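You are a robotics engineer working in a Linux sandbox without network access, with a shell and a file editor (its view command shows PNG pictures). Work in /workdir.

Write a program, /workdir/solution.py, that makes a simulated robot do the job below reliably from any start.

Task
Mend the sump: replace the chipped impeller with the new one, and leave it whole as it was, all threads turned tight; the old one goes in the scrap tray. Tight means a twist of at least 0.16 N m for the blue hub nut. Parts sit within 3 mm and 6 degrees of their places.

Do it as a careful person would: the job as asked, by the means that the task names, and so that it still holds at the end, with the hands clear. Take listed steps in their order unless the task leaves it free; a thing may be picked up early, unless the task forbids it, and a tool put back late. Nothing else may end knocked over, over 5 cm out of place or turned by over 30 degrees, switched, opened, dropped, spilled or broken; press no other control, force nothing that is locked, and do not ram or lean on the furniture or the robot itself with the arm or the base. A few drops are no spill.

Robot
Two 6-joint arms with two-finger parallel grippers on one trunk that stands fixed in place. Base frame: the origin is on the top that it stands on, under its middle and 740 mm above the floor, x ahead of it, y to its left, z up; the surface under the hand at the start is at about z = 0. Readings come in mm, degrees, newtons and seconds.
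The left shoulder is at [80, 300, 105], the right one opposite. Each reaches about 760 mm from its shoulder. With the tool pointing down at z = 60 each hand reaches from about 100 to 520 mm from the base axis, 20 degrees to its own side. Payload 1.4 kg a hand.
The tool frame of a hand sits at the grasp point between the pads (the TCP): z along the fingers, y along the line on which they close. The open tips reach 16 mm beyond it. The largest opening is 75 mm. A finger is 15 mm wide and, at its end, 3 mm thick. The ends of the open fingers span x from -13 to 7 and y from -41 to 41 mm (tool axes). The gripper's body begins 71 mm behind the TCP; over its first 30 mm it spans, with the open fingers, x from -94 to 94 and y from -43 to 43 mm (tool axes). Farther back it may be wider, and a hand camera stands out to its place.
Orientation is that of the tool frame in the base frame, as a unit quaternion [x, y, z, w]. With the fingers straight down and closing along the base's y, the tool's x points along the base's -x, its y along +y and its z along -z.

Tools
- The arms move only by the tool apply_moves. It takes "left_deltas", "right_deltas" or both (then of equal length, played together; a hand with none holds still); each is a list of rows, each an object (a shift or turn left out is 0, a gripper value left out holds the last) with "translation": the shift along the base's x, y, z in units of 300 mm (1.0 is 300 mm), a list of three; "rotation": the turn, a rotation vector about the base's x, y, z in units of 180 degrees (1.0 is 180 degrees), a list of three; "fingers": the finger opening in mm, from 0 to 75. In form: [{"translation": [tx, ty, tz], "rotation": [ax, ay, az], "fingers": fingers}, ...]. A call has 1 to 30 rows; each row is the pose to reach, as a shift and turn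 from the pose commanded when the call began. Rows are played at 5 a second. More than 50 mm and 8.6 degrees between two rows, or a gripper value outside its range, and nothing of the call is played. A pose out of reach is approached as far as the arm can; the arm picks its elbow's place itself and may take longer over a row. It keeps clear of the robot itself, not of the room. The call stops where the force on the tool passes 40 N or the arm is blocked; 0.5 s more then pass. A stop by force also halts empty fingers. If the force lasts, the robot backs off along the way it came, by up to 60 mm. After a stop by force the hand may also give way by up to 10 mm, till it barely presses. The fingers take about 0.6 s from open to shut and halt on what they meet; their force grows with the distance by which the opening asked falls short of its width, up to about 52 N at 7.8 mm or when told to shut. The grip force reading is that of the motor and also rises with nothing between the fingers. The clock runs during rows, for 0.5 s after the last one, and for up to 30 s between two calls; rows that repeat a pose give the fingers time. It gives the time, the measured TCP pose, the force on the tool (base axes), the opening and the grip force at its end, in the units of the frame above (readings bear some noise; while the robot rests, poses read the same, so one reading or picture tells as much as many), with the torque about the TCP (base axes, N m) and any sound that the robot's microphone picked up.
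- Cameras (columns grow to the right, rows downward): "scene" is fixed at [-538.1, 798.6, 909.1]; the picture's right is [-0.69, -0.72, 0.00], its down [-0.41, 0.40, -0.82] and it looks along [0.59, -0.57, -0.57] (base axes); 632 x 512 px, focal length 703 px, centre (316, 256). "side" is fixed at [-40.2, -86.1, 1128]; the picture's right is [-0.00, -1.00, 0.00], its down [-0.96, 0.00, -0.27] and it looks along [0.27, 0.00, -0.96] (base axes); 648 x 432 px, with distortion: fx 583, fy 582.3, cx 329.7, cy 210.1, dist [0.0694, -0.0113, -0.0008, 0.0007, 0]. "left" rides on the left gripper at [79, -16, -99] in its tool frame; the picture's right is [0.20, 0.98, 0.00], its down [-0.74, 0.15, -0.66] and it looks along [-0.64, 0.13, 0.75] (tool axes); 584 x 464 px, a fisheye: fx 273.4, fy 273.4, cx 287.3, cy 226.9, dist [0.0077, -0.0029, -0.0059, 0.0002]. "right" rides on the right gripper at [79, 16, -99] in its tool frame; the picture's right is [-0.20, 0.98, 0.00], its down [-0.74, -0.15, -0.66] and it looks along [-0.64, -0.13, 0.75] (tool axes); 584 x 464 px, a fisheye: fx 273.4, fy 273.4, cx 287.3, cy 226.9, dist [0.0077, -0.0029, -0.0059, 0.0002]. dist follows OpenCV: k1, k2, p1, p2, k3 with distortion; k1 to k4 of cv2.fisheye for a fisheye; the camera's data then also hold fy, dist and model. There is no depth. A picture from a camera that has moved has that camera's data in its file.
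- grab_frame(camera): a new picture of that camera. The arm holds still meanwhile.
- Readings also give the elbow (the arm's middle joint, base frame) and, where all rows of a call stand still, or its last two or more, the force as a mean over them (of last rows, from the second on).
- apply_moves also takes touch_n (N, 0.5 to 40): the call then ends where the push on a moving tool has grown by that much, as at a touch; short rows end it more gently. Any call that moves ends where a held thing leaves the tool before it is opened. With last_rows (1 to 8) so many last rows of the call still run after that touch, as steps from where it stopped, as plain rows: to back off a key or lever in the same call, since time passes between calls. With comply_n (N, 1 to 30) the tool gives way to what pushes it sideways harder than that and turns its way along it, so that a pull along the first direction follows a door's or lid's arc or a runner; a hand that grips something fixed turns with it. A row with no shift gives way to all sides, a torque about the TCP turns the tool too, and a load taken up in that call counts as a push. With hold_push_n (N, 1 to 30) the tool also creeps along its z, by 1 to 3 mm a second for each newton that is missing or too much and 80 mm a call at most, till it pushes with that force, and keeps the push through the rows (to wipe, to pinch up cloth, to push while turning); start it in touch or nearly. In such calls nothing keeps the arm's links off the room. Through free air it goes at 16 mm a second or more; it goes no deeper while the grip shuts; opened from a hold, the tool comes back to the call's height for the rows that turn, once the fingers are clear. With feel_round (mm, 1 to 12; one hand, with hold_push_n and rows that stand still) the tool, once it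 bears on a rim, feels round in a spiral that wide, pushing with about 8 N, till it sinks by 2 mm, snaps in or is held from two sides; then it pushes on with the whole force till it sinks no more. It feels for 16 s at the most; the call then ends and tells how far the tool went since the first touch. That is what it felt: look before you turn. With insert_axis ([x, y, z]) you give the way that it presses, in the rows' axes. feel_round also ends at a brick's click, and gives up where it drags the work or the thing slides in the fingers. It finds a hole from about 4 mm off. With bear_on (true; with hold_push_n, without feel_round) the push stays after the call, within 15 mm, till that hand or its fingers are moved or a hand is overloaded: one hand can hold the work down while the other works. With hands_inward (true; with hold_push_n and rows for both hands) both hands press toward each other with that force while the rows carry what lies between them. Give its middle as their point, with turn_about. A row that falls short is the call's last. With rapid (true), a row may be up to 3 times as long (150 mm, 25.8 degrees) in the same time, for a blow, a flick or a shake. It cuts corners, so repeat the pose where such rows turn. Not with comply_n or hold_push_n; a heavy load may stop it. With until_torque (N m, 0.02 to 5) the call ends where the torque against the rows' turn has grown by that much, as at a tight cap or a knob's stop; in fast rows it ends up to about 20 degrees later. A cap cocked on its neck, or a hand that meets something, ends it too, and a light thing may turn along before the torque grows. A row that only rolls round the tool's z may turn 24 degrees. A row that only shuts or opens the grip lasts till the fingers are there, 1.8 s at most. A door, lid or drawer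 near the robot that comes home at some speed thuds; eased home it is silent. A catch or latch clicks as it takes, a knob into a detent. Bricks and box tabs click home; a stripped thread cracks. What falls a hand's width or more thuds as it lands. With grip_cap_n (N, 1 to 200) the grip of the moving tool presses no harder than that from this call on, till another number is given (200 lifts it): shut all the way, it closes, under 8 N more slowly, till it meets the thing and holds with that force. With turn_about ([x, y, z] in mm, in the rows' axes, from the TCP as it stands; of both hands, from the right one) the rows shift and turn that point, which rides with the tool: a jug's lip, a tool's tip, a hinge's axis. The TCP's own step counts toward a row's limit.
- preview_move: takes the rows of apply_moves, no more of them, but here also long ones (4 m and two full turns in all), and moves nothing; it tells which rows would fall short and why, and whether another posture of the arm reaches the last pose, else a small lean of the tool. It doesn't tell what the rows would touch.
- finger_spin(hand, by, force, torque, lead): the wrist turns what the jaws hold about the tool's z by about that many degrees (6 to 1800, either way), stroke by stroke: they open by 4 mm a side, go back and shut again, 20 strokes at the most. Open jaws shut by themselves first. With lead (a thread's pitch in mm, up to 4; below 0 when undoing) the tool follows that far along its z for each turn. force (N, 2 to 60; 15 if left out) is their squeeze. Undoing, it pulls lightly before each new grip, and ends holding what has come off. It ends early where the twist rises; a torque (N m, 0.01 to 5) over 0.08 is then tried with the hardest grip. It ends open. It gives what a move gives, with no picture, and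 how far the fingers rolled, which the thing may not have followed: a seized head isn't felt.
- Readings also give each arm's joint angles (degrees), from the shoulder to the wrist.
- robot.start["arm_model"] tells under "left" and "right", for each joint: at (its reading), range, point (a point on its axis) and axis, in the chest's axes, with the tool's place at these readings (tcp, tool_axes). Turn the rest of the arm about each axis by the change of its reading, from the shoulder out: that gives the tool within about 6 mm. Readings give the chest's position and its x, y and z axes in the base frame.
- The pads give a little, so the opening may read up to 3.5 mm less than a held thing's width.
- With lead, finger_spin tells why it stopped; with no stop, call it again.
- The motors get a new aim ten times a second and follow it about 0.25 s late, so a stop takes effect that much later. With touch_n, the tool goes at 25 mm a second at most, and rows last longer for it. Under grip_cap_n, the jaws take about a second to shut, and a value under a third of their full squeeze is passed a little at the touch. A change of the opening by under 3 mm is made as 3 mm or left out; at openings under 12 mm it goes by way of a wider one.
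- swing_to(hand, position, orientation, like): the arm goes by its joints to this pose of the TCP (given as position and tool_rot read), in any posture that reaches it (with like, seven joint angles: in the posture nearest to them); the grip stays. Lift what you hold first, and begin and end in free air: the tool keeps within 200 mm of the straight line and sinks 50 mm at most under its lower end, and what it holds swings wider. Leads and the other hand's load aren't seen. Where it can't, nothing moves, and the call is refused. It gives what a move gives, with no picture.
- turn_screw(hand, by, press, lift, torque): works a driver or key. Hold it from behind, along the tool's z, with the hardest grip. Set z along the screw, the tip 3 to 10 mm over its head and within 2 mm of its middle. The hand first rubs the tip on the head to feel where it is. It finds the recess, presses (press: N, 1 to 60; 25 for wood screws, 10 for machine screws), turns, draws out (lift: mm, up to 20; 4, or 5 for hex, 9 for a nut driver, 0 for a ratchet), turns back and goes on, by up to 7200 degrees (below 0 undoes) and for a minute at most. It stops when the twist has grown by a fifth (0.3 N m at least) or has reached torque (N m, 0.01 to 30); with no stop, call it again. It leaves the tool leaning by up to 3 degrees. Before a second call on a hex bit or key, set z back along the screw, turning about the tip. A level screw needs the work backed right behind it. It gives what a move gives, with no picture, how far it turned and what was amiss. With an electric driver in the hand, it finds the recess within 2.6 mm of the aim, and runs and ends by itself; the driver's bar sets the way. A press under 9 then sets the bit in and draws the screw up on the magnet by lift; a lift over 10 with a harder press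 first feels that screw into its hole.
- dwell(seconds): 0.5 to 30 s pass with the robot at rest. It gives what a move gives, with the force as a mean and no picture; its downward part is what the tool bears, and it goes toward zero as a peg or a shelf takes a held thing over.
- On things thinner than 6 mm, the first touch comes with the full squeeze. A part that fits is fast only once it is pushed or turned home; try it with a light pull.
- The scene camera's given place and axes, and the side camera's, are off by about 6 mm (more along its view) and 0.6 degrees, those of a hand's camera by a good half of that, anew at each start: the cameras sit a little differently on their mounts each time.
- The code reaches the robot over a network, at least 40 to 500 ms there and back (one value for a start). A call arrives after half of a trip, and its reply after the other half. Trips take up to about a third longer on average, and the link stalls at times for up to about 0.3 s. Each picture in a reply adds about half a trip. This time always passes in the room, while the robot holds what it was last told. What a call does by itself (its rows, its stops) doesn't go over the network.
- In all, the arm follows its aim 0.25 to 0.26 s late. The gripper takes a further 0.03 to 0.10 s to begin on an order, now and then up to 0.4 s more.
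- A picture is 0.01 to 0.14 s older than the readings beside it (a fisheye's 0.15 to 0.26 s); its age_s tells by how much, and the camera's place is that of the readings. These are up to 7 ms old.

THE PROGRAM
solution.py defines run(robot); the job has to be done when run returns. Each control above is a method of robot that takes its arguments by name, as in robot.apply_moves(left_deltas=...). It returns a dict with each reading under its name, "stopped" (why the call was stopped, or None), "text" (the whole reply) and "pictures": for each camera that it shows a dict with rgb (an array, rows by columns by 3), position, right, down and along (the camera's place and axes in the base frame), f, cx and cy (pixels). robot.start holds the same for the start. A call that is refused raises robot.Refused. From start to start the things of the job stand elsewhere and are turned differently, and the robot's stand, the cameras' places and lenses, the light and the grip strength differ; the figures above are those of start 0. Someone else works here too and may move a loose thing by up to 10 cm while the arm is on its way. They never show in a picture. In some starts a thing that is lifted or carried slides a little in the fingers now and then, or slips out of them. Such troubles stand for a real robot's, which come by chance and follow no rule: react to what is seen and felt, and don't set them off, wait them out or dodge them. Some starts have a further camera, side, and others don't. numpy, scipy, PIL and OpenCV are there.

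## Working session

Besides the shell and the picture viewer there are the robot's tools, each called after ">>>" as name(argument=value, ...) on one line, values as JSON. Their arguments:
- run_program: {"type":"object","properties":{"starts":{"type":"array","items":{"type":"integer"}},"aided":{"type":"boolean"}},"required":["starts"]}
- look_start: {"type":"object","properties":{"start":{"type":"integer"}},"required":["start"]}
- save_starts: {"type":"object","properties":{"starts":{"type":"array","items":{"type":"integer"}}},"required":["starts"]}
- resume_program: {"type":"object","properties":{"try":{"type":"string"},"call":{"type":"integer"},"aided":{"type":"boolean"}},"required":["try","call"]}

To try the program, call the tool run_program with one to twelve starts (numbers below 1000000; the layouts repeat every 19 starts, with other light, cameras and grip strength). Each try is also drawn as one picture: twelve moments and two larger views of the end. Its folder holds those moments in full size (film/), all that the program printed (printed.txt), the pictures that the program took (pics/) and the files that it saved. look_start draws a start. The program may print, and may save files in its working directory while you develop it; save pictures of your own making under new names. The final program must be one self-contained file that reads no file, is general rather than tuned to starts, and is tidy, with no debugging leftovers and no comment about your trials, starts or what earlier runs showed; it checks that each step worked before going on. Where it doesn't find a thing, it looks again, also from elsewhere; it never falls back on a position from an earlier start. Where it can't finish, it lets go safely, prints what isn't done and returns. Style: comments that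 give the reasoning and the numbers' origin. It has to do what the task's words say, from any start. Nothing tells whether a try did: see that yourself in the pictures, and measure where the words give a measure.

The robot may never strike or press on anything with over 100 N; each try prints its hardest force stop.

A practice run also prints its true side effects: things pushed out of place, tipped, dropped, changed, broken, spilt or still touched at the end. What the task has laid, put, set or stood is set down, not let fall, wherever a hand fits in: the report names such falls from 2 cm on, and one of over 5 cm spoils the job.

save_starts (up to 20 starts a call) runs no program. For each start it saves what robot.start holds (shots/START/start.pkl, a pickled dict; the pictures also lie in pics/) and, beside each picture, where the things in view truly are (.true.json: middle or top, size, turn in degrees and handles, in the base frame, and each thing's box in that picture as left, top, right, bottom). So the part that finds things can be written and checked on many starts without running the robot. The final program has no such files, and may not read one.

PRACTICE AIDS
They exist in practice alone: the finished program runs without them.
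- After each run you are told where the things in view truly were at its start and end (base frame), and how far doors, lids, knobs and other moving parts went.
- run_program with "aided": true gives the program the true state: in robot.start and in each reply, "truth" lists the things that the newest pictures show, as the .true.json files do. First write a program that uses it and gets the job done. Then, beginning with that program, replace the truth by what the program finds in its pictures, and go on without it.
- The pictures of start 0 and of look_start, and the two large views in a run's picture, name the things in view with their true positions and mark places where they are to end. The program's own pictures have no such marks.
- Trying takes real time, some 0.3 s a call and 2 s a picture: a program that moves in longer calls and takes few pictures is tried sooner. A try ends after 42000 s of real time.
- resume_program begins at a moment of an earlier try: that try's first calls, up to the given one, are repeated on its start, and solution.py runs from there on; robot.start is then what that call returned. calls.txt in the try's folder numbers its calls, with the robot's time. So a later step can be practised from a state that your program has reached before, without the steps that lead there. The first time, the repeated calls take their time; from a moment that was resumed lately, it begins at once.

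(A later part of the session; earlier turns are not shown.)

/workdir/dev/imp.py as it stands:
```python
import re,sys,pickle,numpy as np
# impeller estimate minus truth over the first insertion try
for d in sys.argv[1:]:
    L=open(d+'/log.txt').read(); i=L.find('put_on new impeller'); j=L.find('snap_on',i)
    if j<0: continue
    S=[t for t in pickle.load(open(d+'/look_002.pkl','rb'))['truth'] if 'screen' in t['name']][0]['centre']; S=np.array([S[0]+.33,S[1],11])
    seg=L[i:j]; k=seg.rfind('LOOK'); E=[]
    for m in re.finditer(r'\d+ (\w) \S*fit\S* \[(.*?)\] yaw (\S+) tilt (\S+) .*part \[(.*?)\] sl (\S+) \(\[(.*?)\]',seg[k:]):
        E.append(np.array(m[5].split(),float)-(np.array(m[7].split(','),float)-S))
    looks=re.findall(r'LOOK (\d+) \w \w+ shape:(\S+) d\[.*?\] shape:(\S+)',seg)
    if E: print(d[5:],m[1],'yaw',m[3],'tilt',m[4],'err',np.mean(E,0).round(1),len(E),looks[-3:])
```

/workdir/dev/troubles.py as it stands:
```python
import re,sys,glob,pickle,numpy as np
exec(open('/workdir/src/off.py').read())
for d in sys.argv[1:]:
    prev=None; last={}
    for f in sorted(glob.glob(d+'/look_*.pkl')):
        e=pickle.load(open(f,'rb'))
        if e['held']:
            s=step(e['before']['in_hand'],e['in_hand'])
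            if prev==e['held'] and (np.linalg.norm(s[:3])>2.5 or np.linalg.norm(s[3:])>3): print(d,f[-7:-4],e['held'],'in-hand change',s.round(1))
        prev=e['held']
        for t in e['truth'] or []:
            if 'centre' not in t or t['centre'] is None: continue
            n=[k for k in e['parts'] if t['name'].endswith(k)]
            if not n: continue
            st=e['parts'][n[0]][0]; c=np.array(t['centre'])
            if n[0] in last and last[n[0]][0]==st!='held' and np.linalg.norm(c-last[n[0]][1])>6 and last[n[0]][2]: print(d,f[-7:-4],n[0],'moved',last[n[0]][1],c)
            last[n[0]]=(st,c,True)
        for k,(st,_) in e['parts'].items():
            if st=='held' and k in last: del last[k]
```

>>> run_program(starts=[9,19,22,23,27,29,32,35,37,47,50,52], aided=true)

```text
start 9: the program ran to its end; ended at 1025 s after 602 calls; force stops 0; side effects: none; picture: runs/030_start9/film.png
truly, at the start (base frame, mm): new impeller middle [143.0, 201.0, 11.0], turned 73.0 degrees; filter screen middle [333.0, 10.0, 83.0], turned -90.0 degrees; spare spray arm middle [333.0, 10.0, 104.0], turned -90.0 degrees; blue hub nut middle [333.0, 10.0, 125.0], turned -90.0 degrees; scrap tray top [387.0, -288.0, 4.0], turned 90.0 degrees; scrap tray middle [387.0, -288.0, 13.0], turned -90.0 degrees; white key cap middle [398.0, 400.0, 14.0], turned -95.0 degrees; sump leaflet middle [579.0, -276.0, 133.0], turned -93.0 degrees; purple key cap middle [398.0, 460.0, 14.0], turned -85.0 degrees; panel fascia middle [283.0, 425.0, 21.0], turned -92.0 degrees; thumb nut middle [468.0, 490.0, 8.0], turned -90.0 degrees; red key cap middle [398.0, 520.0, 14.0], turned -100.0 degrees; thumb nut middle [468.0, 560.0, 8.0], turned -90.0 degrees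; green key cap middle [398.0, 580.0, 14.0], turned -80.0 degrees; grey bonnet middle [223.0, -650.0, 30.0], turned -90.0 degrees
truly, at the end (base frame, mm): new impeller middle [333.0, -36.0, 58.0], turned 87.0 degrees; filter screen middle [334.0, 10.0, 83.0], turned -91.0 degrees; spare spray arm middle [333.0, 9.0, 104.0], turned -90.0 degrees; blue hub nut middle [333.0, 10.0, 125.0], turned 27.0 degrees; chipped impeller middle [390.0, -288.0, 15.0], turned -106.0 degrees; scrap tray top [387.0, -288.0, 4.0], turned 90.0 degrees; panel fascia middle [283.0, 425.0, 21.0], turned -92.0 degrees; scrap tray middle [387.0, -288.0, 13.0], turned -90.0 degrees; white key cap middle [398.0, 400.0, 14.0], turned -95.0 degrees; purple key cap middle [398.0, 460.0, 14.0], turned -85.0 degrees; thumb nut middle [468.0, 490.0, 8.0], turned -90.0 degrees; sump leaflet middle [579.0, -276.0, 133.0], turned -93.0 degrees; grey bonnet middle [223.0, -650.0, 30.0], turned -90.0 degrees; steel plunger middle [133.0, -668.0, 25.0], turned -90.0 degrees; plunger block middle [133.0, -690.0, 8.0], turned -90.0 degrees; grey bonnet middle [223.0, -735.0, 30.0], turned -90.0 degrees
The sump is mended.

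start 19: the program ran to its end; ended at 1097 s after 616 calls; force stops 0; side effects: none; picture: runs/030_start19/film.png
truly, at the start (base frame, mm): new impeller middle [83.0, 150.0, 11.0], turned 133.0 degrees; filter screen middle [283.0, 60.0, 83.0], turned -90.0 degrees; spare spray arm middle [283.0, 60.0, 104.0], turned -90.0 degrees; blue hub nut middle [283.0, 60.0, 125.0], turned -90.0 degrees; scrap tray top [314.0, -146.0, 4.0], turned 109.0 degrees; sump leaflet middle [506.0, -240.0, 133.0], turned -89.0 degrees; white key cap middle [348.0, 450.0, 14.0], turned -95.0 degrees; scrap tray middle [314.0, -146.0, 13.0], turned -71.0 degrees; purple key cap middle [348.0, 510.0, 14.0], turned -85.0 degrees; panel fascia middle [233.0, 475.0, 21.0], turned -92.0 degrees; thumb nut middle [418.0, 540.0, 8.0], turned -90.0 degrees; red key cap middle [348.0, 570.0, 14.0], turned -100.0 degrees; thumb nut middle [418.0, 610.0, 8.0], turned -90.0 degrees; green key cap middle [348.0, 630.0, 14.0], turned -80.0 degrees; grey bonnet middle [173.0, -600.0, 30.0], turned -90.0 degrees
truly, at the end (base frame, mm): new impeller middle [283.0, 14.0, 58.0], turned -136.0 degrees; filter screen middle [283.0, 60.0, 83.0], turned -84.0 degrees; spare spray arm middle [283.0, 60.0, 104.0], turned -90.0 degrees; blue hub nut middle [283.0, 60.0, 125.0], turned 41.0 degrees; chipped impeller middle [316.0, -146.0, 15.0], turned -71.0 degrees; scrap tray top [314.0, -146.0, 4.0], turned 109.0 degrees; panel fascia middle [233.0, 475.0, 21.0], turned -92.0 degrees; white key cap middle [348.0, 450.0, 14.0], turned -95.0 degrees; sump leaflet middle [506.0, -240.0, 133.0], turned -89.0 degrees; scrap tray middle [314.0, -146.0, 13.0], turned -71.0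 degrees; grey bonnet middle [173.0, -600.0, 30.0], turned -90.0 degrees; green key cap middle [348.0, 630.0, 14.0], turned -80.0 degrees; steel plunger middle [83.0, -618.0, 25.0], turned -90.0 degrees; grey bonnet middle [173.0, -685.0, 30.0], turned -90.0 degrees; plunger block middle [83.0, -640.0, 8.0], turned -90.0 degrees; steel plunger middle [83.0, -662.0, 25.0], turned -90.0 degrees
The sump is mended.

start 22: the program ran to its end; ended at 1273 s after 602 calls; force stops 0; side effects: none; picture: runs/030_start22/film.png
truly, at the start (base frame, mm): new impeller middle [446.0, 260.0, 11.0], turned -143.0 degrees; filter screen middle [333.0, 60.0, 83.0], turned -90.0 degrees; spare spray arm middle [333.0, 60.0, 104.0], turned -90.0 degrees; blue hub nut middle [333.0, 60.0, 125.0], turned -90.0 degrees; scrap tray top [271.0, -165.0, 4.0], turned 112.0 degrees; white key cap middle [398.0, 450.0, 14.0], turned -95.0 degrees; scrap tray middle [271.0, -165.0, 13.0], turned -68.0 degrees; panel fascia middle [283.0, 475.0, 21.0], turned -92.0 degrees; purple key cap middle [398.0, 510.0, 14.0], turned -85.0 degrees; sump leaflet middle [596.0, -158.0, 133.0], turned -96.0 degrees; thumb nut middle [468.0, 540.0, 8.0], turned -90.0 degrees; red key cap middle [398.0, 570.0, 14.0], turned -100.0 degrees; thumb nut middle [468.0, 610.0, 8.0], turned -90.0 degrees; green key cap middle [398.0, 630.0, 14.0], turned -80.0 degrees; grey bonnet middle [223.0, -600.0, 30.0], turned -90.0 degrees
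truly, at the end (base frame, mm): new impeller middle [333.0, 14.0, 58.0], turned -128.0 degrees; filter screen middle [333.0, 59.0, 83.0], turned -90.0 degrees; spare spray arm middle [333.0, 60.0, 104.0], turned -89.0 degrees; blue hub nut middle [333.0, 60.0, 125.0], turned 32.0 degrees; chipped impeller middle [273.0, -166.0, 15.0], turned -69.0 degrees; scrap tray top [271.0, -165.0, 4.0], turned 112.0 degrees; panel fascia middle [283.0, 475.0, 21.0], turned -92.0 degrees; white key cap middle [398.0, 450.0, 14.0], turned -95.0 degrees; scrap tray middle [271.0, -165.0, 13.0], turned -68.0 degrees; purple key cap middle [398.0, 510.0, 14.0], turned -85.0 degrees; grey bonnet middle [223.0, -600.0, 30.0], turned -90.0 degrees; red key cap middle [398.0, 570.0, 14.0], turned -100.0 degrees; thumb nut middle [468.0, 540.0, 8.0], turned -90.0 degrees; steel plunger middle [133.0, -618.0, 25.0], turned -90.0 degrees; green key cap middle [398.0, 630.0, 14.0], turned -80.0 degrees; plunger block middle [133.0, -640.0, 8.0], turned -90.0 degrees
The sump is mended.

start 23: the program ran to its end; ended at 1008 s after 606 calls; force stops 0; side effects: none; picture: runs/030_start23/film.png
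truly, at the start (base frame, mm): new impeller middle [109.0, -22.0, 11.0], turned -22.0 degrees; filter screen middle [333.0, -90.0, 83.0], turned -90.0 degrees; spare spray arm middle [333.0, -90.0, 104.0], turned -90.0 degrees; blue hub nut middle [333.0, -90.0, 125.0], turned -90.0 degrees; scrap tray top [331.0, -361.0, 4.0], turned 59.0 degrees; white key cap middle [398.0, 300.0, 14.0], turned -95.0 degrees; purple key cap middle [398.0, 360.0, 14.0], turned -85.0 degrees; scrap tray middle [331.0, -361.0, 13.0], turned -121.0 degrees; panel fascia middle [283.0, 325.0, 21.0], turned -92.0 degrees; thumb nut middle [468.0, 390.0, 8.0], turned -90.0 degrees; red key cap middle [398.0, 420.0, 14.0], turned -100.0 degrees; sump leaflet middle [569.0, -304.0, 133.0], turned -83.0 degrees; thumb nut middle [468.0, 460.0, 8.0], turned -90.0 degrees; green key cap middle [398.0, 480.0, 14.0], turned -80.0 degrees; panel leaflet middle [622.0, 650.0, 133.0], turned -90.0 degrees
truly, at the end (base frame, mm): new impeller middle [333.0, -136.0, 58.0], turned -65.0 degrees; filter screen middle [333.0, -90.0, 83.0], turned -90.0 degrees; spare spray arm middle [333.0, -91.0, 104.0], turned -90.0 degrees; blue hub nut middle [333.0, -90.0, 125.0], turned 27.0 degrees; chipped impeller middle [336.0, -367.0, 15.0], turned -121.0 degrees; scrap tray top [331.0, -361.0, 4.0], turned 59.0 degrees; panel fascia middle [283.0, 325.0, 21.0], turned -92.0 degrees; scrap tray middle [331.0, -361.0, 13.0], turned -121.0 degrees; purple key cap middle [398.0, 360.0, 14.0], turned -85.0 degrees; white key cap middle [398.0, 300.0, 14.0], turned -95.0 degrees; red key cap middle [398.0, 420.0, 14.0], turned -100.0 degrees; green key cap middle [398.0, 480.0, 14.0], turned -80.0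 degrees; thumb nut middle [468.0, 390.0, 8.0], turned -90.0 degrees; thumb nut middle [468.0, 460.0, 8.0], turned -90.0 degrees; sump leaflet middle [569.0, -304.0, 133.0], turned -83.0 degrees; grey bonnet middle [223.0, -750.0, 30.0], turned -90.0 degrees
The sump is mended.

start 27: the program ran to its end; ended at 1126 s after 598 calls; force stops 0; side effects: none; picture: runs/030_start27/film.png
truly, at the start (base frame, mm): new impeller middle [100.0, 114.0, 11.0], turned -22.0 degrees; filter screen middle [333.0, 10.0, 83.0], turned -90.0 degrees; spare spray arm middle [333.0, 10.0, 104.0], turned -90.0 degrees; blue hub nut middle [333.0, 10.0, 125.0], turned -90.0 degrees; scrap tray top [297.0, -162.0, 4.0], turned 87.0 degrees; white key cap middle [398.0, 400.0, 14.0], turned -95.0 degrees; purple key cap middle [398.0, 460.0, 14.0], turned -85.0 degrees; panel fascia middle [283.0, 425.0, 21.0], turned -92.0 degrees; scrap tray middle [297.0, -162.0, 13.0], turned -93.0 degrees; sump leaflet middle [603.0, -225.0, 133.0], turned -94.0 degrees; thumb nut middle [468.0, 490.0, 8.0], turned -90.0 degrees; red key cap middle [398.0, 520.0, 14.0], turned -100.0 degrees; thumb nut middle [468.0, 560.0, 8.0], turned -90.0 degrees; green key cap middle [398.0, 580.0, 14.0], turned -80.0 degrees; grey bonnet middle [223.0, -650.0, 30.0], turned -90.0 degrees
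truly, at the end (base frame, mm): new impeller middle [333.0, -36.0, 58.0], turned -96.0 degrees; filter screen middle [334.0, 10.0, 83.0], turned -90.0 degrees; spare spray arm middle [334.0, 10.0, 104.0], turned -89.0 degrees; blue hub nut middle [333.0, 10.0, 125.0], turned 29.0 degrees; chipped impeller middle [299.0, -166.0, 15.0], turned -78.0 degrees; scrap tray top [297.0, -163.0, 4.0], turned 87.0 degrees; panel fascia middle [283.0, 425.0, 21.0], turned -92.0 degrees; white key cap middle [398.0, 400.0, 14.0], turned -95.0 degrees; purple key cap middle [398.0, 460.0, 14.0], turned -85.0 degrees; scrap tray middle [297.0, -163.0, 13.0], turned -93.0 degrees; red key cap middle [398.0, 520.0, 14.0], turned -100.0 degrees; thumb nut middle [468.0, 490.0, 8.0], turned -90.0 degrees; green key cap middle [398.0, 580.0, 14.0], turned -80.0 degrees; thumb nut middle [468.0, 560.0, 8.0], turned -90.0 degrees; grey bonnet middle [223.0, -650.0, 30.0], turned -90.0 degrees; sump leaflet middle [603.0, -225.0, 133.0], turned -94.0 degrees
The sump is mended.

start 29: the program ran to its end; ended at 1089 s after 582 calls; force stops 0; side effects: none; picture: runs/030_start29/film.png
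truly, at the start (base frame, mm): new impeller middle [159.0, 127.0, 11.0], turned 118.0 degrees; filter screen middle [233.0, -90.0, 83.0], turned -90.0 degrees; spare spray arm middle [233.0, -90.0, 104.0], turned -90.0 degrees; blue hub nut middle [233.0, -90.0, 125.0], turned -90.0 degrees; scrap tray top [238.0, -326.0, 4.0], turned 57.0 degrees; white key cap middle [298.0, 300.0, 14.0], turned -95.0 degrees; scrap tray middle [238.0, -326.0, 13.0], turned -123.0 degrees; thumb nut middle [368.0, 390.0, 8.0], turned -90.0 degrees; purple key cap middle [298.0, 360.0, 14.0], turned -85.0 degrees; sump leaflet middle [467.0, -324.0, 133.0], turned -85.0 degrees; red key cap middle [298.0, 420.0, 14.0], turned -100.0 degrees; thumb nut middle [368.0, 460.0, 8.0], turned -90.0 degrees; green key cap middle [298.0, 480.0, 14.0], turned -80.0 degrees; panel fascia middle [183.0, 325.0, 21.0], turned -92.0 degrees; panel leaflet middle [522.0, 650.0, 133.0], turned -90.0 degrees
truly, at the end (base frame, mm): new impeller middle [233.0, -136.0, 58.0], turned 27.0 degrees; filter screen middle [233.0, -91.0, 83.0], turned -90.0 degrees; spare spray arm middle [233.0, -91.0, 104.0], turned -90.0 degrees; blue hub nut middle [233.0, -90.0, 125.0], turned 17.0 degrees; chipped impeller middle [239.0, -327.0, 15.0], turned -108.0 degrees; scrap tray top [238.0, -326.0, 4.0], turned 57.0 degrees; purple key cap middle [298.0, 360.0, 14.0], turned -85.0 degrees; white key cap middle [298.0, 300.0, 14.0], turned -95.0 degrees; scrap tray middle [238.0, -326.0, 13.0], turned -123.0 degrees; red key cap middle [298.0, 420.0, 14.0], turned -100.0 degrees; thumb nut middle [368.0, 390.0, 8.0], turned -90.0 degrees; panel fascia middle [183.0, 325.0, 21.0], turned -92.0 degrees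; green key cap middle [298.0, 480.0, 14.0], turned -80.0 degrees; thumb nut middle [368.0, 460.0, 8.0], turned -90.0 degrees; sump leaflet middle [480.0, -320.0, 133.0], turned -86.0 degrees; panel leaflet middle [522.0, 650.0, 133.0], turned -90.0 degrees
The sump is mended.

start 32: the program ran to its end; ended at 1210 s after 841 calls; force stops 0; side effects: none; picture: runs/030_start32/film.png
truly, at the start (base frame, mm): new impeller middle [21.0, 173.0, 11.0], turned 14.0 degrees; filter screen middle [333.0, 110.0, 83.0], turned -90.0 degrees; spare spray arm middle [333.0, 110.0, 104.0], turned -90.0 degrees; blue hub nut middle [333.0, 110.0, 125.0], turned -90.0 degrees; scrap tray top [360.0, -156.0, 4.0], turned 61.0 degrees; scrap tray middle [360.0, -156.0, 13.0], turned -119.0 degrees; sump leaflet middle [563.0, -146.0, 133.0], turned -94.0 degrees; white key cap middle [398.0, 500.0, 14.0], turned -95.0 degrees; panel fascia middle [283.0, 525.0, 21.0], turned -92.0 degrees; purple key cap middle [398.0, 560.0, 14.0], turned -85.0 degrees; thumb nut middle [468.0, 590.0, 8.0], turned -90.0 degrees; grey bonnet middle [223.0, -550.0, 30.0], turned -90.0 degrees; red key cap middle [398.0, 620.0, 14.0], turned -100.0 degrees; thumb nut middle [468.0, 660.0, 8.0], turned -90.0 degrees; steel plunger middle [133.0, -568.0, 25.0], turned -90.0 degrees; grey bonnet middle [223.0, -635.0, 30.0], turned -90.0 degrees
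truly, at the end (base frame, mm): new impeller middle [333.0, 64.0, 58.0], turned 45.0 degrees; filter screen middle [333.0, 110.0, 83.0], turned -90.0 degrees; spare spray arm middle [333.0, 110.0, 104.0], turned -90.0 degrees; blue hub nut middle [333.0, 110.0, 125.0], turned 24.0 degrees; chipped impeller middle [360.0, -159.0, 15.0], turned -74.0 degrees; scrap tray top [360.0, -156.0, 4.0], turned 61.0 degrees; panel fascia middle [283.0, 525.0, 21.0], turned -92.0 degrees; grey bonnet middle [223.0, -550.0, 30.0], turned -90.0 degrees; white key cap middle [398.0, 500.0, 14.0], turned -95.0 degrees; scrap tray middle [360.0, -156.0, 13.0], turned -119.0 degrees; purple key cap middle [398.0, 560.0, 14.0], turned -85.0 degrees; steel plunger middle [133.0, -568.0, 25.0], turned -90.0 degrees; plunger block middle [133.0, -590.0, 8.0], turned -90.0 degrees; grey bonnet middle [223.0, -635.0, 30.0], turned -90.0 degrees; steel plunger middle [133.0, -612.0, 25.0], turned -90.0 degrees; red key cap middle [398.0, 620.0, 14.0], turned -100.0 degrees
The sump is mended.

start 35: the program ran to its end; ended at 968 s after 604 calls; force stops 0; side effects: none; picture: runs/030_start35/film.png
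truly, at the start (base frame, mm): new impeller middle [96.0, 71.0, 11.0], turned 0.0 degrees; filter screen middle [333.0, 110.0, 83.0], turned -90.0 degrees; spare spray arm middle [333.0, 110.0, 104.0], turned -90.0 degrees; blue hub nut middle [333.0, 110.0, 125.0], turned -90.0 degrees; scrap tray top [361.0, -158.0, 4.0], turned 118.0 degrees; scrap tray middle [361.0, -158.0, 13.0], turned -62.0 degrees; white key cap middle [398.0, 500.0, 14.0], turned -95.0 degrees; panel fascia middle [283.0, 525.0, 21.0], turned -92.0 degrees; purple key cap middle [398.0, 560.0, 14.0], turned -85.0 degrees; sump leaflet middle [609.0, -98.0, 133.0], turned -87.0 degrees; thumb nut middle [468.0, 590.0, 8.0], turned -90.0 degrees; grey bonnet middle [223.0, -550.0, 30.0], turned -90.0 degrees; red key cap middle [398.0, 620.0, 14.0], turned -100.0 degrees; thumb nut middle [468.0, 660.0, 8.0], turned -90.0 degrees; steel plunger middle [133.0, -568.0, 25.0], turned -90.0 degrees; grey bonnet middle [223.0, -635.0, 30.0], turned -90.0 degrees
truly, at the end (base frame, mm): new impeller middle [333.0, 64.0, 58.0], turned 105.0 degrees; filter screen middle [333.0, 110.0, 83.0], turned -90.0 degrees; spare spray arm middle [334.0, 110.0, 104.0], turned -90.0 degrees; blue hub nut middle [333.0, 110.0, 125.0], turned 9.0 degrees; chipped impeller middle [362.0, -159.0, 15.0], turned -76.0 degrees; scrap tray top [361.0, -158.0, 4.0], turned 118.0 degrees; panel fascia middle [283.0, 525.0, 21.0], turned -92.0 degrees; white key cap middle [398.0, 500.0, 14.0], turned -95.0 degrees; grey bonnet middle [223.0, -550.0, 30.0], turned -90.0 degrees; scrap tray middle [361.0, -158.0, 13.0], turned -62.0 degrees; purple key cap middle [398.0, 560.0, 14.0], turned -85.0 degrees; steel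 plunger middle [133.0, -568.0, 25.0], turned -90.0 degrees; plunger block middle [133.0, -590.0, 8.0], turned -90.0 degrees; grey bonnet middle [223.0, -635.0, 30.0], turned -90.0 degrees; steel plunger middle [133.0, -612.0, 25.0], turned -90.0 degrees; red key cap middle [398.0, 620.0, 14.0], turned -100.0 degrees
The sump is mended.

start 37: the program ran to its end; ended at 1009 s after 590 calls; force stops 0; side effects: none; picture: runs/030_start37/film.png
truly, at the start (base frame, mm): new impeller middle [287.0, 244.0, 11.0], turned -105.0 degrees; filter screen middle [283.0, 110.0, 83.0], turned -90.0 degrees; spare spray arm middle [283.0, 110.0, 104.0], turned -90.0 degrees; blue hub nut middle [283.0, 110.0, 125.0], turned -90.0 degrees; scrap tray top [300.0, -169.0, 4.0], turned 83.0 degrees; scrap tray middle [300.0, -169.0, 13.0], turned -97.0 degrees; sump leaflet middle [549.0, -135.0, 133.0], turned -88.0 degrees; white key cap middle [348.0, 500.0, 14.0], turned -95.0 degrees; purple key cap middle [348.0, 560.0, 14.0], turned -85.0 degrees; panel fascia middle [233.0, 525.0, 21.0], turned -92.0 degrees; thumb nut middle [418.0, 590.0, 8.0], turned -90.0 degrees; red key cap middle [348.0, 620.0, 14.0], turned -100.0 degrees; grey bonnet middle [173.0, -550.0, 30.0], turned -90.0 degrees; thumb nut middle [418.0, 660.0, 8.0], turned -90.0 degrees; green key cap middle [348.0, 680.0, 14.0], turned -80.0 degrees; grey bonnet middle [173.0, -635.0, 30.0], turned -90.0 degrees
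truly, at the end (base frame, mm): new impeller middle [283.0, 64.0, 58.0], turned -76.0 degrees; filter screen middle [283.0, 110.0, 83.0], turned -90.0 degrees; spare spray arm middle [283.0, 110.0, 104.0], turned -90.0 degrees; blue hub nut middle [283.0, 110.0, 125.0], turned 25.0 degrees; chipped impeller middle [302.0, -171.0, 15.0], turned -21.0 degrees; scrap tray top [300.0, -169.0, 4.0], turned 83.0 degrees; panel fascia middle [233.0, 525.0, 21.0], turned -92.0 degrees; white key cap middle [348.0, 500.0, 14.0], turned -95.0 degrees; scrap tray middle [300.0, -169.0, 13.0], turned -97.0 degrees; grey bonnet middle [173.0, -550.0, 30.0], turned -90.0 degrees; purple key cap middle [348.0, 560.0, 14.0], turned -85.0 degrees; steel plunger middle [83.0, -568.0, 25.0], turned -90.0 degrees; red key cap middle [348.0, 620.0, 14.0], turned -100.0 degrees; thumb nut middle [418.0, 590.0, 8.0], turned -90.0 degrees; grey bonnet middle [173.0, -635.0, 30.0], turned -90.0 degrees; plunger block middle [83.0, -590.0, 8.0], turned -90.0 degrees
The sump is mended.

start 47: the program ran to its end; ended at 1101 s after 621 calls; force stops 0; side effects: none; picture: runs/030_start47/film.png
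truly, at the start (base frame, mm): new impeller middle [143.0, 201.0, 11.0], turned 73.0 degrees; filter screen middle [333.0, 10.0, 83.0], turned -90.0 degrees; spare spray arm middle [333.0, 10.0, 104.0], turned -90.0 degrees; blue hub nut middle [333.0, 10.0, 125.0], turned -90.0 degrees; scrap tray top [387.0, -288.0, 4.0], turned 90.0 degrees; scrap tray middle [387.0, -288.0, 13.0], turned -90.0 degrees; white key cap middle [398.0, 400.0, 14.0], turned -95.0 degrees; sump leaflet middle [579.0, -276.0, 133.0], turned -93.0 degrees; purple key cap middle [398.0, 460.0, 14.0], turned -85.0 degrees; panel fascia middle [283.0, 425.0, 21.0], turned -92.0 degrees; thumb nut middle [468.0, 490.0, 8.0], turned -90.0 degrees; red key cap middle [398.0, 520.0, 14.0], turned -100.0 degrees; thumb nut middle [468.0, 560.0, 8.0], turned -90.0 degrees; green key cap middle [398.0, 580.0, 14.0], turned -80.0 degrees; grey bonnet middle [223.0, -650.0, 30.0], turned -90.0 degrees
truly, at the end (base frame, mm): new impeller middle [333.0, -36.0, 58.0], turned 86.0 degrees; filter screen middle [333.0, 9.0, 83.0], turned -90.0 degrees; spare spray arm middle [333.0, 10.0, 104.0], turned -90.0 degrees; blue hub nut middle [333.0, 10.0, 125.0], turned 0.0 degrees; chipped impeller middle [390.0, -292.0, 15.0], turned -106.0 degrees; scrap tray top [387.0, -288.0, 4.0], turned 90.0 degrees; panel fascia middle [283.0, 425.0, 21.0], turned -92.0 degrees; scrap tray middle [387.0, -288.0, 13.0], turned -90.0 degrees; white key cap middle [398.0, 400.0, 14.0], turned -95.0 degrees; purple key cap middle [398.0, 460.0, 14.0], turned -85.0 degrees; red key cap middle [398.0, 520.0, 14.0], turned -100.0 degrees; thumb nut middle [468.0, 490.0, 8.0], turned -90.0 degrees; sump leaflet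 middle [579.0, -276.0, 133.0], turned -93.0 degrees; green key cap middle [398.0, 580.0, 14.0], turned -80.0 degrees; thumb nut middle [468.0, 560.0, 8.0], turned -90.0 degrees; grey bonnet middle [223.0, -650.0, 30.0], turned -90.0 degrees
The sump is mended.

start 50: the program ran to its end; ended at 988 s after 588 calls; force stops 0; side effects: none; picture: runs/030_start50/film.png
truly, at the start (base frame, mm): new impeller middle [28.0, 124.0, 11.0], turned -43.0 degrees; filter screen middle [233.0, 60.0, 83.0], turned -90.0 degrees; spare spray arm middle [233.0, 60.0, 104.0], turned -90.0 degrees; blue hub nut middle [233.0, 60.0, 125.0], turned -90.0 degrees; scrap tray top [292.0, -211.0, 4.0], turned 71.0 degrees; sump leaflet middle [516.0, -243.0, 133.0], turned -90.0 degrees; scrap tray middle [292.0, -211.0, 13.0], turned -109.0 degrees; white key cap middle [298.0, 450.0, 14.0], turned -95.0 degrees; purple key cap middle [298.0, 510.0, 14.0], turned -85.0 degrees; thumb nut middle [368.0, 540.0, 8.0], turned -90.0 degrees; panel fascia middle [183.0, 475.0, 21.0], turned -92.0 degrees; red key cap middle [298.0, 570.0, 14.0], turned -100.0 degrees; thumb nut middle [368.0, 610.0, 8.0], turned -90.0 degrees; green key cap middle [298.0, 630.0, 14.0], turned -80.0 degrees; grey bonnet middle [123.0, -600.0, 30.0], turned -90.0 degrees
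truly, at the end (base frame, mm): new impeller middle [233.0, 14.0, 58.0], turned -120.0 degrees; filter screen middle [233.0, 60.0, 83.0], turned -90.0 degrees; spare spray arm middle [233.0, 60.0, 104.0], turned -90.0 degrees; blue hub nut middle [233.0, 60.0, 125.0], turned 12.0 degrees; chipped impeller middle [291.0, -213.0, 15.0], turned -79.0 degrees; scrap tray top [292.0, -211.0, 4.0], turned 71.0 degrees; white key cap middle [298.0, 450.0, 14.0], turned -95.0 degrees; panel fascia middle [183.0, 475.0, 21.0], turned -92.0 degrees; scrap tray middle [292.0, -211.0, 13.0], turned -109.0 degrees; purple key cap middle [298.0, 510.0, 14.0], turned -85.0 degrees; thumb nut middle [368.0, 540.0, 8.0], turned -90.0 degrees; red key cap middle [298.0, 570.0, 14.0], turned -100.0 degrees; sump leaflet middle [516.0, -243.0, 133.0], turned -90.0 degrees; green key cap middle [298.0, 630.0, 14.0], turned -80.0 degrees; thumb nut middle [368.0, 610.0, 8.0], turned -90.0 degrees; grey bonnet middle [123.0, -600.0, 30.0], turned -90.0 degrees
The sump is mended.

start 52: the program ran to its end; ended at 1089 s after 579 calls; force stops 0; side effects: none; picture: runs/030_start52/film.png
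truly, at the start (base frame, mm): new impeller middle [170.0, 231.0, 11.0], turned -55.0 degrees; filter screen middle [283.0, 60.0, 83.0], turned -90.0 degrees; spare spray arm middle [283.0, 60.0, 104.0], turned -90.0 degrees; blue hub nut middle [283.0, 60.0, 125.0], turned -90.0 degrees; scrap tray top [243.0, -229.0, 4.0], turned 111.0 degrees; sump leaflet middle [526.0, -180.0, 133.0], turned -83.0 degrees; white key cap middle [348.0, 450.0, 14.0], turned -95.0 degrees; scrap tray middle [243.0, -229.0, 13.0], turned -69.0 degrees; purple key cap middle [348.0, 510.0, 14.0], turned -85.0 degrees; panel fascia middle [233.0, 475.0, 21.0], turned -92.0 degrees; thumb nut middle [418.0, 540.0, 8.0], turned -90.0 degrees; red key cap middle [348.0, 570.0, 14.0], turned -100.0 degrees; thumb nut middle [418.0, 610.0, 8.0], turned -90.0 degrees; green key cap middle [348.0, 630.0, 14.0], turned -80.0 degrees; grey bonnet middle [173.0, -600.0, 30.0], turned -90.0 degrees
truly, at the end (base frame, mm): new impeller middle [283.0, 14.0, 58.0], turned -38.0 degrees; filter screen middle [283.0, 60.0, 83.0], turned -90.0 degrees; spare spray arm middle [283.0, 59.0, 104.0], turned -90.0 degrees; blue hub nut middle [283.0, 60.0, 125.0], turned 21.0 degrees; chipped impeller middle [245.0, -230.0, 15.0], turned -84.0 degrees; scrap tray top [243.0, -229.0, 4.0], turned 111.0 degrees; white key cap middle [348.0, 450.0, 14.0], turned -95.0 degrees; panel fascia middle [233.0, 475.0, 21.0], turned -92.0 degrees; scrap tray middle [243.0, -229.0, 13.0], turned -69.0 degrees; purple key cap middle [348.0, 510.0, 14.0], turned -85.0 degrees; thumb nut middle [418.0, 540.0, 8.0], turned -90.0 degrees; grey bonnet middle [173.0, -600.0, 30.0], turned -90.0 degrees; sump leaflet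 middle [526.0, -180.0, 133.0], turned -83.0 degrees; steel plunger middle [83.0, -618.0, 25.0], turned -90.0 degrees; grey bonnet middle [173.0, -685.0, 30.0], turned -90.0 degrees; plunger block middle [83.0, -640.0, 8.0], turned -90.0 degrees
The sump is mended.
```

```bash
cd /workdir; tar czf dev/bak/src_030.tgz src; for d in runs/030_start*; do echo $d $(grep "^STEP" $d/log.txt | grep -c "feel$") $(grep -c "STEP.*slip_on" $d/log.txt) $(grep -c "STEP.*start_nut" $d/log.txt) $(grep -c "refused" $d/log.txt) $(tail -1 $d/log.txt) $(grep '!!' $d/log.txt | sed 's/.*\[//' | sort | uniq -c | sort -rn | cut -c1-70 | head -4 | tr '\n' ' '); done; python3 dev/imp.py runs/030_start*; python3 dev/troubles.py runs/030_start*
```

```text
runs/030_start19 1 3 1 1 real 1122.986454963684 cpu 20.089907043 1 'stopped in row 3 (left hand): the torque grew by the amount a 1 'heard: snap'] 1 'heard: pop']
runs/030_start22 0 3 1 0 real 1272.8501224517822 cpu 26.302154353 1 'stopped in row 3 (left hand): the torque grew by the amount a 1 'heard: snap'] 1 'heard: pop']
runs/030_start23 0 3 1 2 real 1015.8189036846161 cpu 20.462230045 1 'stopped in row 4 (right hand): the torque grew by the amount 1 'heard: snap'] 1 'heard: pop']
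runs/030_start27 0 3 1 0 real 1128.9174935817719 cpu 32.406703128 1 'stopped in row 23 (right hand): the torque grew by the amount 1 'stopped in row 2 (right hand): the torque grew by the amount 1 'heard: snap'] 1 'heard: pop']
runs/030_start29 0 3 1 0 real 1091.4177193641663 cpu 26.915388311 1 'stopped in row 3 (right hand): the torque grew by the amount 1 'heard: snap'] 1 'heard: pop']
runs/030_start32 1 3 1 232 real 1187.0336208343506 cpu 44.940665016 1 'stopped in row 3 (left hand): the torque grew by the amount a 1 'heard: snap'] 1 'heard: pop']
runs/030_start35 1 3 1 0 real 1009.8687560558319 cpu 21.153819277 1 'stopped in row 3 (left hand): the torque grew by the amount a 1 'heard: snap'] 1 'heard: pop']
runs/030_start37 0 3 1 1 real 1044.6604063510895 cpu 24.085517901 1 'stopped in row 3 (left hand): the torque grew by the amount a 1 'heard: snap'] 1 'heard: pop']
runs/030_start47 0 3 1 14 real 1098.7783389091492 cpu 27.172171993 1 'stopped in row 5 (right hand): the torque grew by the amount 1 'heard: snap'] 1 'heard: pop']
runs/030_start50 1 3 1 1 real 1010.1603367328644 cpu 20.883719342 1 'stopped in row 3 (left hand): the torque grew by the amount a 1 'heard: snap'] 1 'heard: pop']
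runs/030_start52 0 3 1 4 real 1084.413743019104 cpu 18.977013063 1 'stopped in row 3 (left hand): the torque grew by the amount a 1 'heard: snap'] 1 'heard: pop']
runs/030_start9 0 3 1 12 real 1060.8859655857086 cpu 26.422776135 1 'stopped in row 3 (right hand): the torque grew by the amount 1 'heard: snap'] 1 'heard: pop']
030_start19 l yaw 15 tilt 1.0 err [-0.9 -0.6  1.6] 22 [('32', '0.84/38', '0.85/123'), ('33', '0.87/39', '0.84/176'), ('34', '0.89/40', '0.85/159')]
030_start22 l yaw 15 tilt 0.2 err [-0.  -0.5  1. ] 15 [('32', '0.77/33', '0.90/35'), ('33', '0.91/39', '0.90/183'), ('34', '0.91/39', '0.90/169')]
030_start23 r yaw 15 tilt 1.0 err [0.2 0.7 1.7] 8 [('33', '0.77/34', '0.93/165'), ('34', '0.85/39', '0.93/201'), ('35', '0.89/41', '0.93/185')]
030_start27 r yaw 15 tilt 0.8 err [ 0.5 -0.7  1. ] 12 [('32', '0.53/24', '0.90/70'), ('33', '0.86/38', '0.95/193'), ('34', '0.91/40', '0.92/170')]
030_start29 r yaw 15 tilt 1.0 err [-0.1  0.4  0.7] 14 [('32', '0.84/37', '0.00/0'), ('33', '0.87/39', '0.93/185'), ('34', '0.93/41', '0.93/158')]
030_start32 r yaw 90 tilt 28.8 err [-0.4  0.9  1. ] 12 [('32', '0.70/32', '0.89/225'), ('33', '0.81/35', '0.94/203'), ('34', '0.81/35', '0.94/205')]
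030_start35 l yaw 15 tilt 1.5 err [-0.6 -1.4  1.1] 13 [('32', '0.71/32', '0.97/128'), ('33', '0.93/42', '0.93/201'), ('34', '0.93/42', '0.92/173')]
030_start37 l yaw 15 tilt 1.3 err [-0.3 -0.2  1.1] 16 [('32', '0.78/35', '0.98/120'), ('33', '0.89/40', '0.89/174'), ('34', '0.93/42', '0.85/155')]
030_start47 l yaw -0 tilt 11.2 err [-0.8 -1.1  0.6] 9 [('32', '0.44/20', '0.88/128'), ('33', '0.84/38', '0.97/179'), ('34', '0.87/40', '0.96/170')]
030_start50 r yaw 15 tilt 2.4 err [-0.4  0.3  1.1] 11 [('32', '0.70/31', '0.92/108'), ('33', '0.82/36', '0.94/189'), ('34', '0.89/40', '0.86/151')]
030_start52 l yaw 15 tilt 1.3 err [ 0.3 -0.2  1.4] 19 [('32', '0.73/32', '0.91/137'), ('33', '0.86/38', '0.88/176'), ('34', '0.88/38', '0.91/173')]
030_start9 l yaw 0 tilt 10.4 err [0.2 0.  1.3] 10 [('32', '0.53/24', '0.85/110'), ('33', '0.83/38', '0.96/170'), ('34', '0.87/40', '0.96/161')]
runs/030_start19 014 hub nut in-hand change [-1.6  0.4  2.   0.  -1.3 -0. ]
runs/030_start19 019 spray arm in-hand change [ 0.   0.   8.2  0.1  0.  -2.9]
runs/030_start22 024 filter screen in-hand change [-0.4 -0.3  5.5 -0.2 -0.3  0. ]
runs/030_start23 031 new impeller moved [109. -22.  11.] [ 75. -63.  11.]
runs/030_start27 033 new impeller in-hand change [ 1.4  0.3 -3.3  0.2 -1.3  0. ]
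runs/030_start29 019 spray arm in-hand change [-0.9 -0.2  0.4 -0.1 -3.7  0.4]
runs/030_start29 043 spray arm in-hand change [-0.4  0.1 -0.2  0.1 -2.8  1.5]
runs/030_start35 043 spray arm in-hand change [ 0.5  0.1  4.5  0.4  0.5 -2.5]
runs/030_start50 043 spray arm in-hand change [ 0.2 -0.   4.7  0.2  0.2 -0.1]
runs/030_start9 024 filter screen in-hand change [-0.1  0.4  3.5  0.4 -0.2 -0. ]
```

View /workdir/runs/030_start32/film.png

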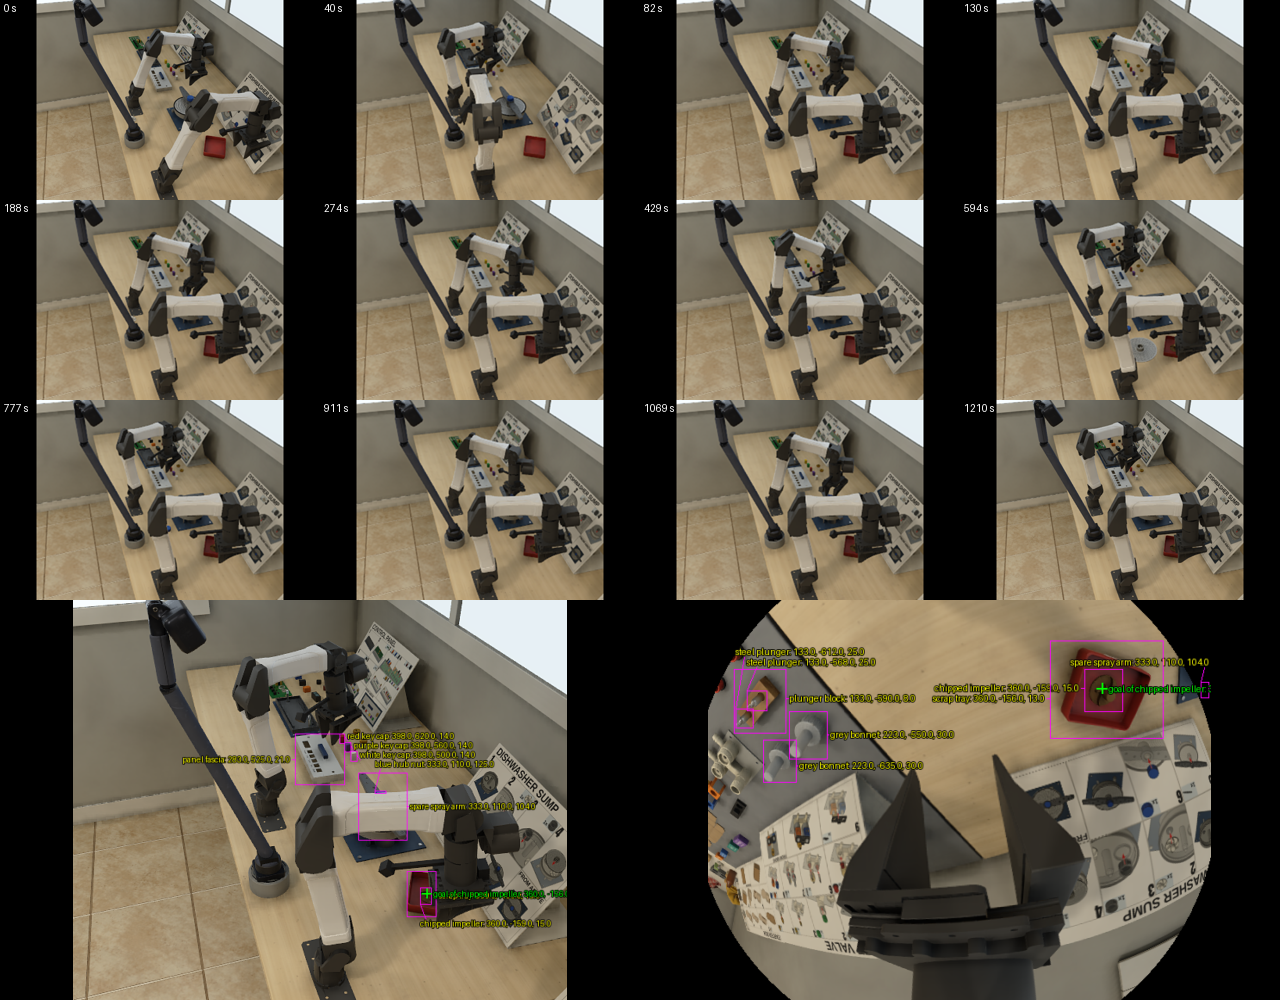

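```bash
cd /workdir; grep -l "slipped" runs/*/log.txt; for f in $(grep -l "slipped" runs/02[5-9]*/log.txt); do echo $f; grep -B6 -A3 "slipped" $f | cut -c1-260; done; python3 dev/troubles.py runs/029_start* runs/025_start* 2>&1 | awk '{print}' | cut -c1-140 | head -50
```

```text
runs/025_start10/log.txt
runs/029_start9/log.txt
runs/025_start10/log.txt
   !! 682.3 ['stops so far: 1, the hardest at 41 N']
682 l set_fingers<take<pick_up [ 94.6 221.8  20.4] yaw -30 tilt 8.8 F [ 1.4 -0.2  1.3] T [ 0.1   0.2  -0.01] w 36.5 
   !! 683.8 ['stops so far: 1, the hardest at 41 N']
684 l slide<lift<pick_up [ 92.6 223.3  46.7] yaw -30 tilt 7.8 F [-0.8  0.6 -2. ] T [-0.03 -0.08 -0.01] w 36.9 part [ 93.5 222.8  24.6] sl 1.0 ([326.0, 133.0, 11.0], -46.0, 0)
   !! 685.3 ['stops so far: 1, the hardest at 41 N', 'stopped in row 1 (left hand): the held thing left the tool; the commanded pose is now the measured one']
685 l settle<lift<pick_up [ 93.6 223.   50.8] yaw -30 tilt 8.3 F [-0.8 -0.7  0.9] T [-0.02  0.02  0.  ] w 0.0 
STEP 685 !!!! Mishap the filter screen slipped out of the left hand
STEP 685 c330 search filter screen
   !! 687.4 ['stops so far: 1, the hardest at 41 N']
687 l travel<search<g [ 67.8 242.  174.3] yaw -34 tilt 0.1 F [0.3 1.1 0.3] T [ 0.   -0.02  0.06] w 74.9 
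runs/029_start9/log.txt
1916 r settle<reach_for<fetch [-149.6  -31.3   18.3] yaw 90 tilt 8.8 F [-0.4 -0.9 -1. ] T [ 0.02 -0.02 -0.01] w 55.5 
1916 r settle<reach_for<fetch [-149.9  -32.1   18.3] yaw 90 tilt 8.6 F [-0.5  0.  -0.4] T [0.03 0.   0.01] w 55.5 
1917 r settle<reach_for<fetch [-149.2  -31.4   20.2] yaw 90 tilt 9.1 F [ 1.9  2.5 -1. ] T [-0.06 -0.05  0.01] w 55.5 
1919 r set_fingers<take<pick_up [-149.7  -31.2   20.3] yaw 90 tilt 9.0 F [ 0.9  1.9 -0.4] T [-0.02  0.    0.01] w 41.1 
   !! 1920.5 ['stopped in row 4 (right hand): the held thing left the tool']
1920 r slide<lift<pick_up [-149.8  -32.7   49.5] yaw 90 tilt 8.9 F [-1.3 -0.6  2. ] T [-0.03 -0.04 -0.02] w 0.0 
STEP 1920 !!!! Mishap the spray arm slipped out of the right hand
STEP 1920 c1168 search spray arm
1923 r travel<look_at<search [-162.   -57.8  170.6] yaw 70 tilt 0.2 F [-0.8 -1.3 -1.5] T [0.01 0.02 0.04] w 0.0 
  LOOK 94 r True shape:0.98/194 d[ 2.2 -2.  -0.2 -0.  -0.1 -0.3] S [319.6  12.8   2.4] 
runs/029_start1 019 spray arm in-hand change [-2.1 -1.3  8.9  0.2 -0.8  3.2]
runs/029_start12 024 filter screen in-hand change [-0.4 -0.2  2.7 -0.5  0.2  0. ]
runs/029_start13 033 new impeller in-hand change [-0.1 -0.  -0.6 -0.3  3.6 -0. ]
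runs/029_start14 014 hub nut in-hand change [-1.9  0.2  2.9 -0.1 -0.8  0. ]
runs/029_start14 019 spray arm in-hand change [ 0.  -0.1  3.4  0.1 -0.2 -1.3]
runs/029_start15 024 filter screen in-hand change [-0.4 -0.   3.4  0.   0.9  0. ]
runs/029_start2 031 new impeller moved [248. 273.  11.] [188. 279.  11.]
runs/029_start8 033 new impeller in-hand change [ 1.6  0.5 -3.5  0.  -2.5 -0. ]
runs/029_start9 034 new impeller in-hand change [ 4.5  0.6 -7.3  0.3  2.5  0. ]
runs/029_start9 039 new impeller in-hand change [-4.  -0.5  6.8  0.2  0.3  0. ]
runs/025_start1 019 spray arm in-hand change [ 1.5  0.1  1.6 -0.4  0.8  3. ]
runs/025_start11 035 new impeller in-hand change [ 2.   0.4 -3.2 -0.1  0.4  0. ]
runs/025_start14 014 hub nut in-hand change [-1.5  0.   2.2 -0.  -0.7  0. ]
runs/025_start17 035 spray arm moved [324. 175.  10.] [363. 196.  10.]
```

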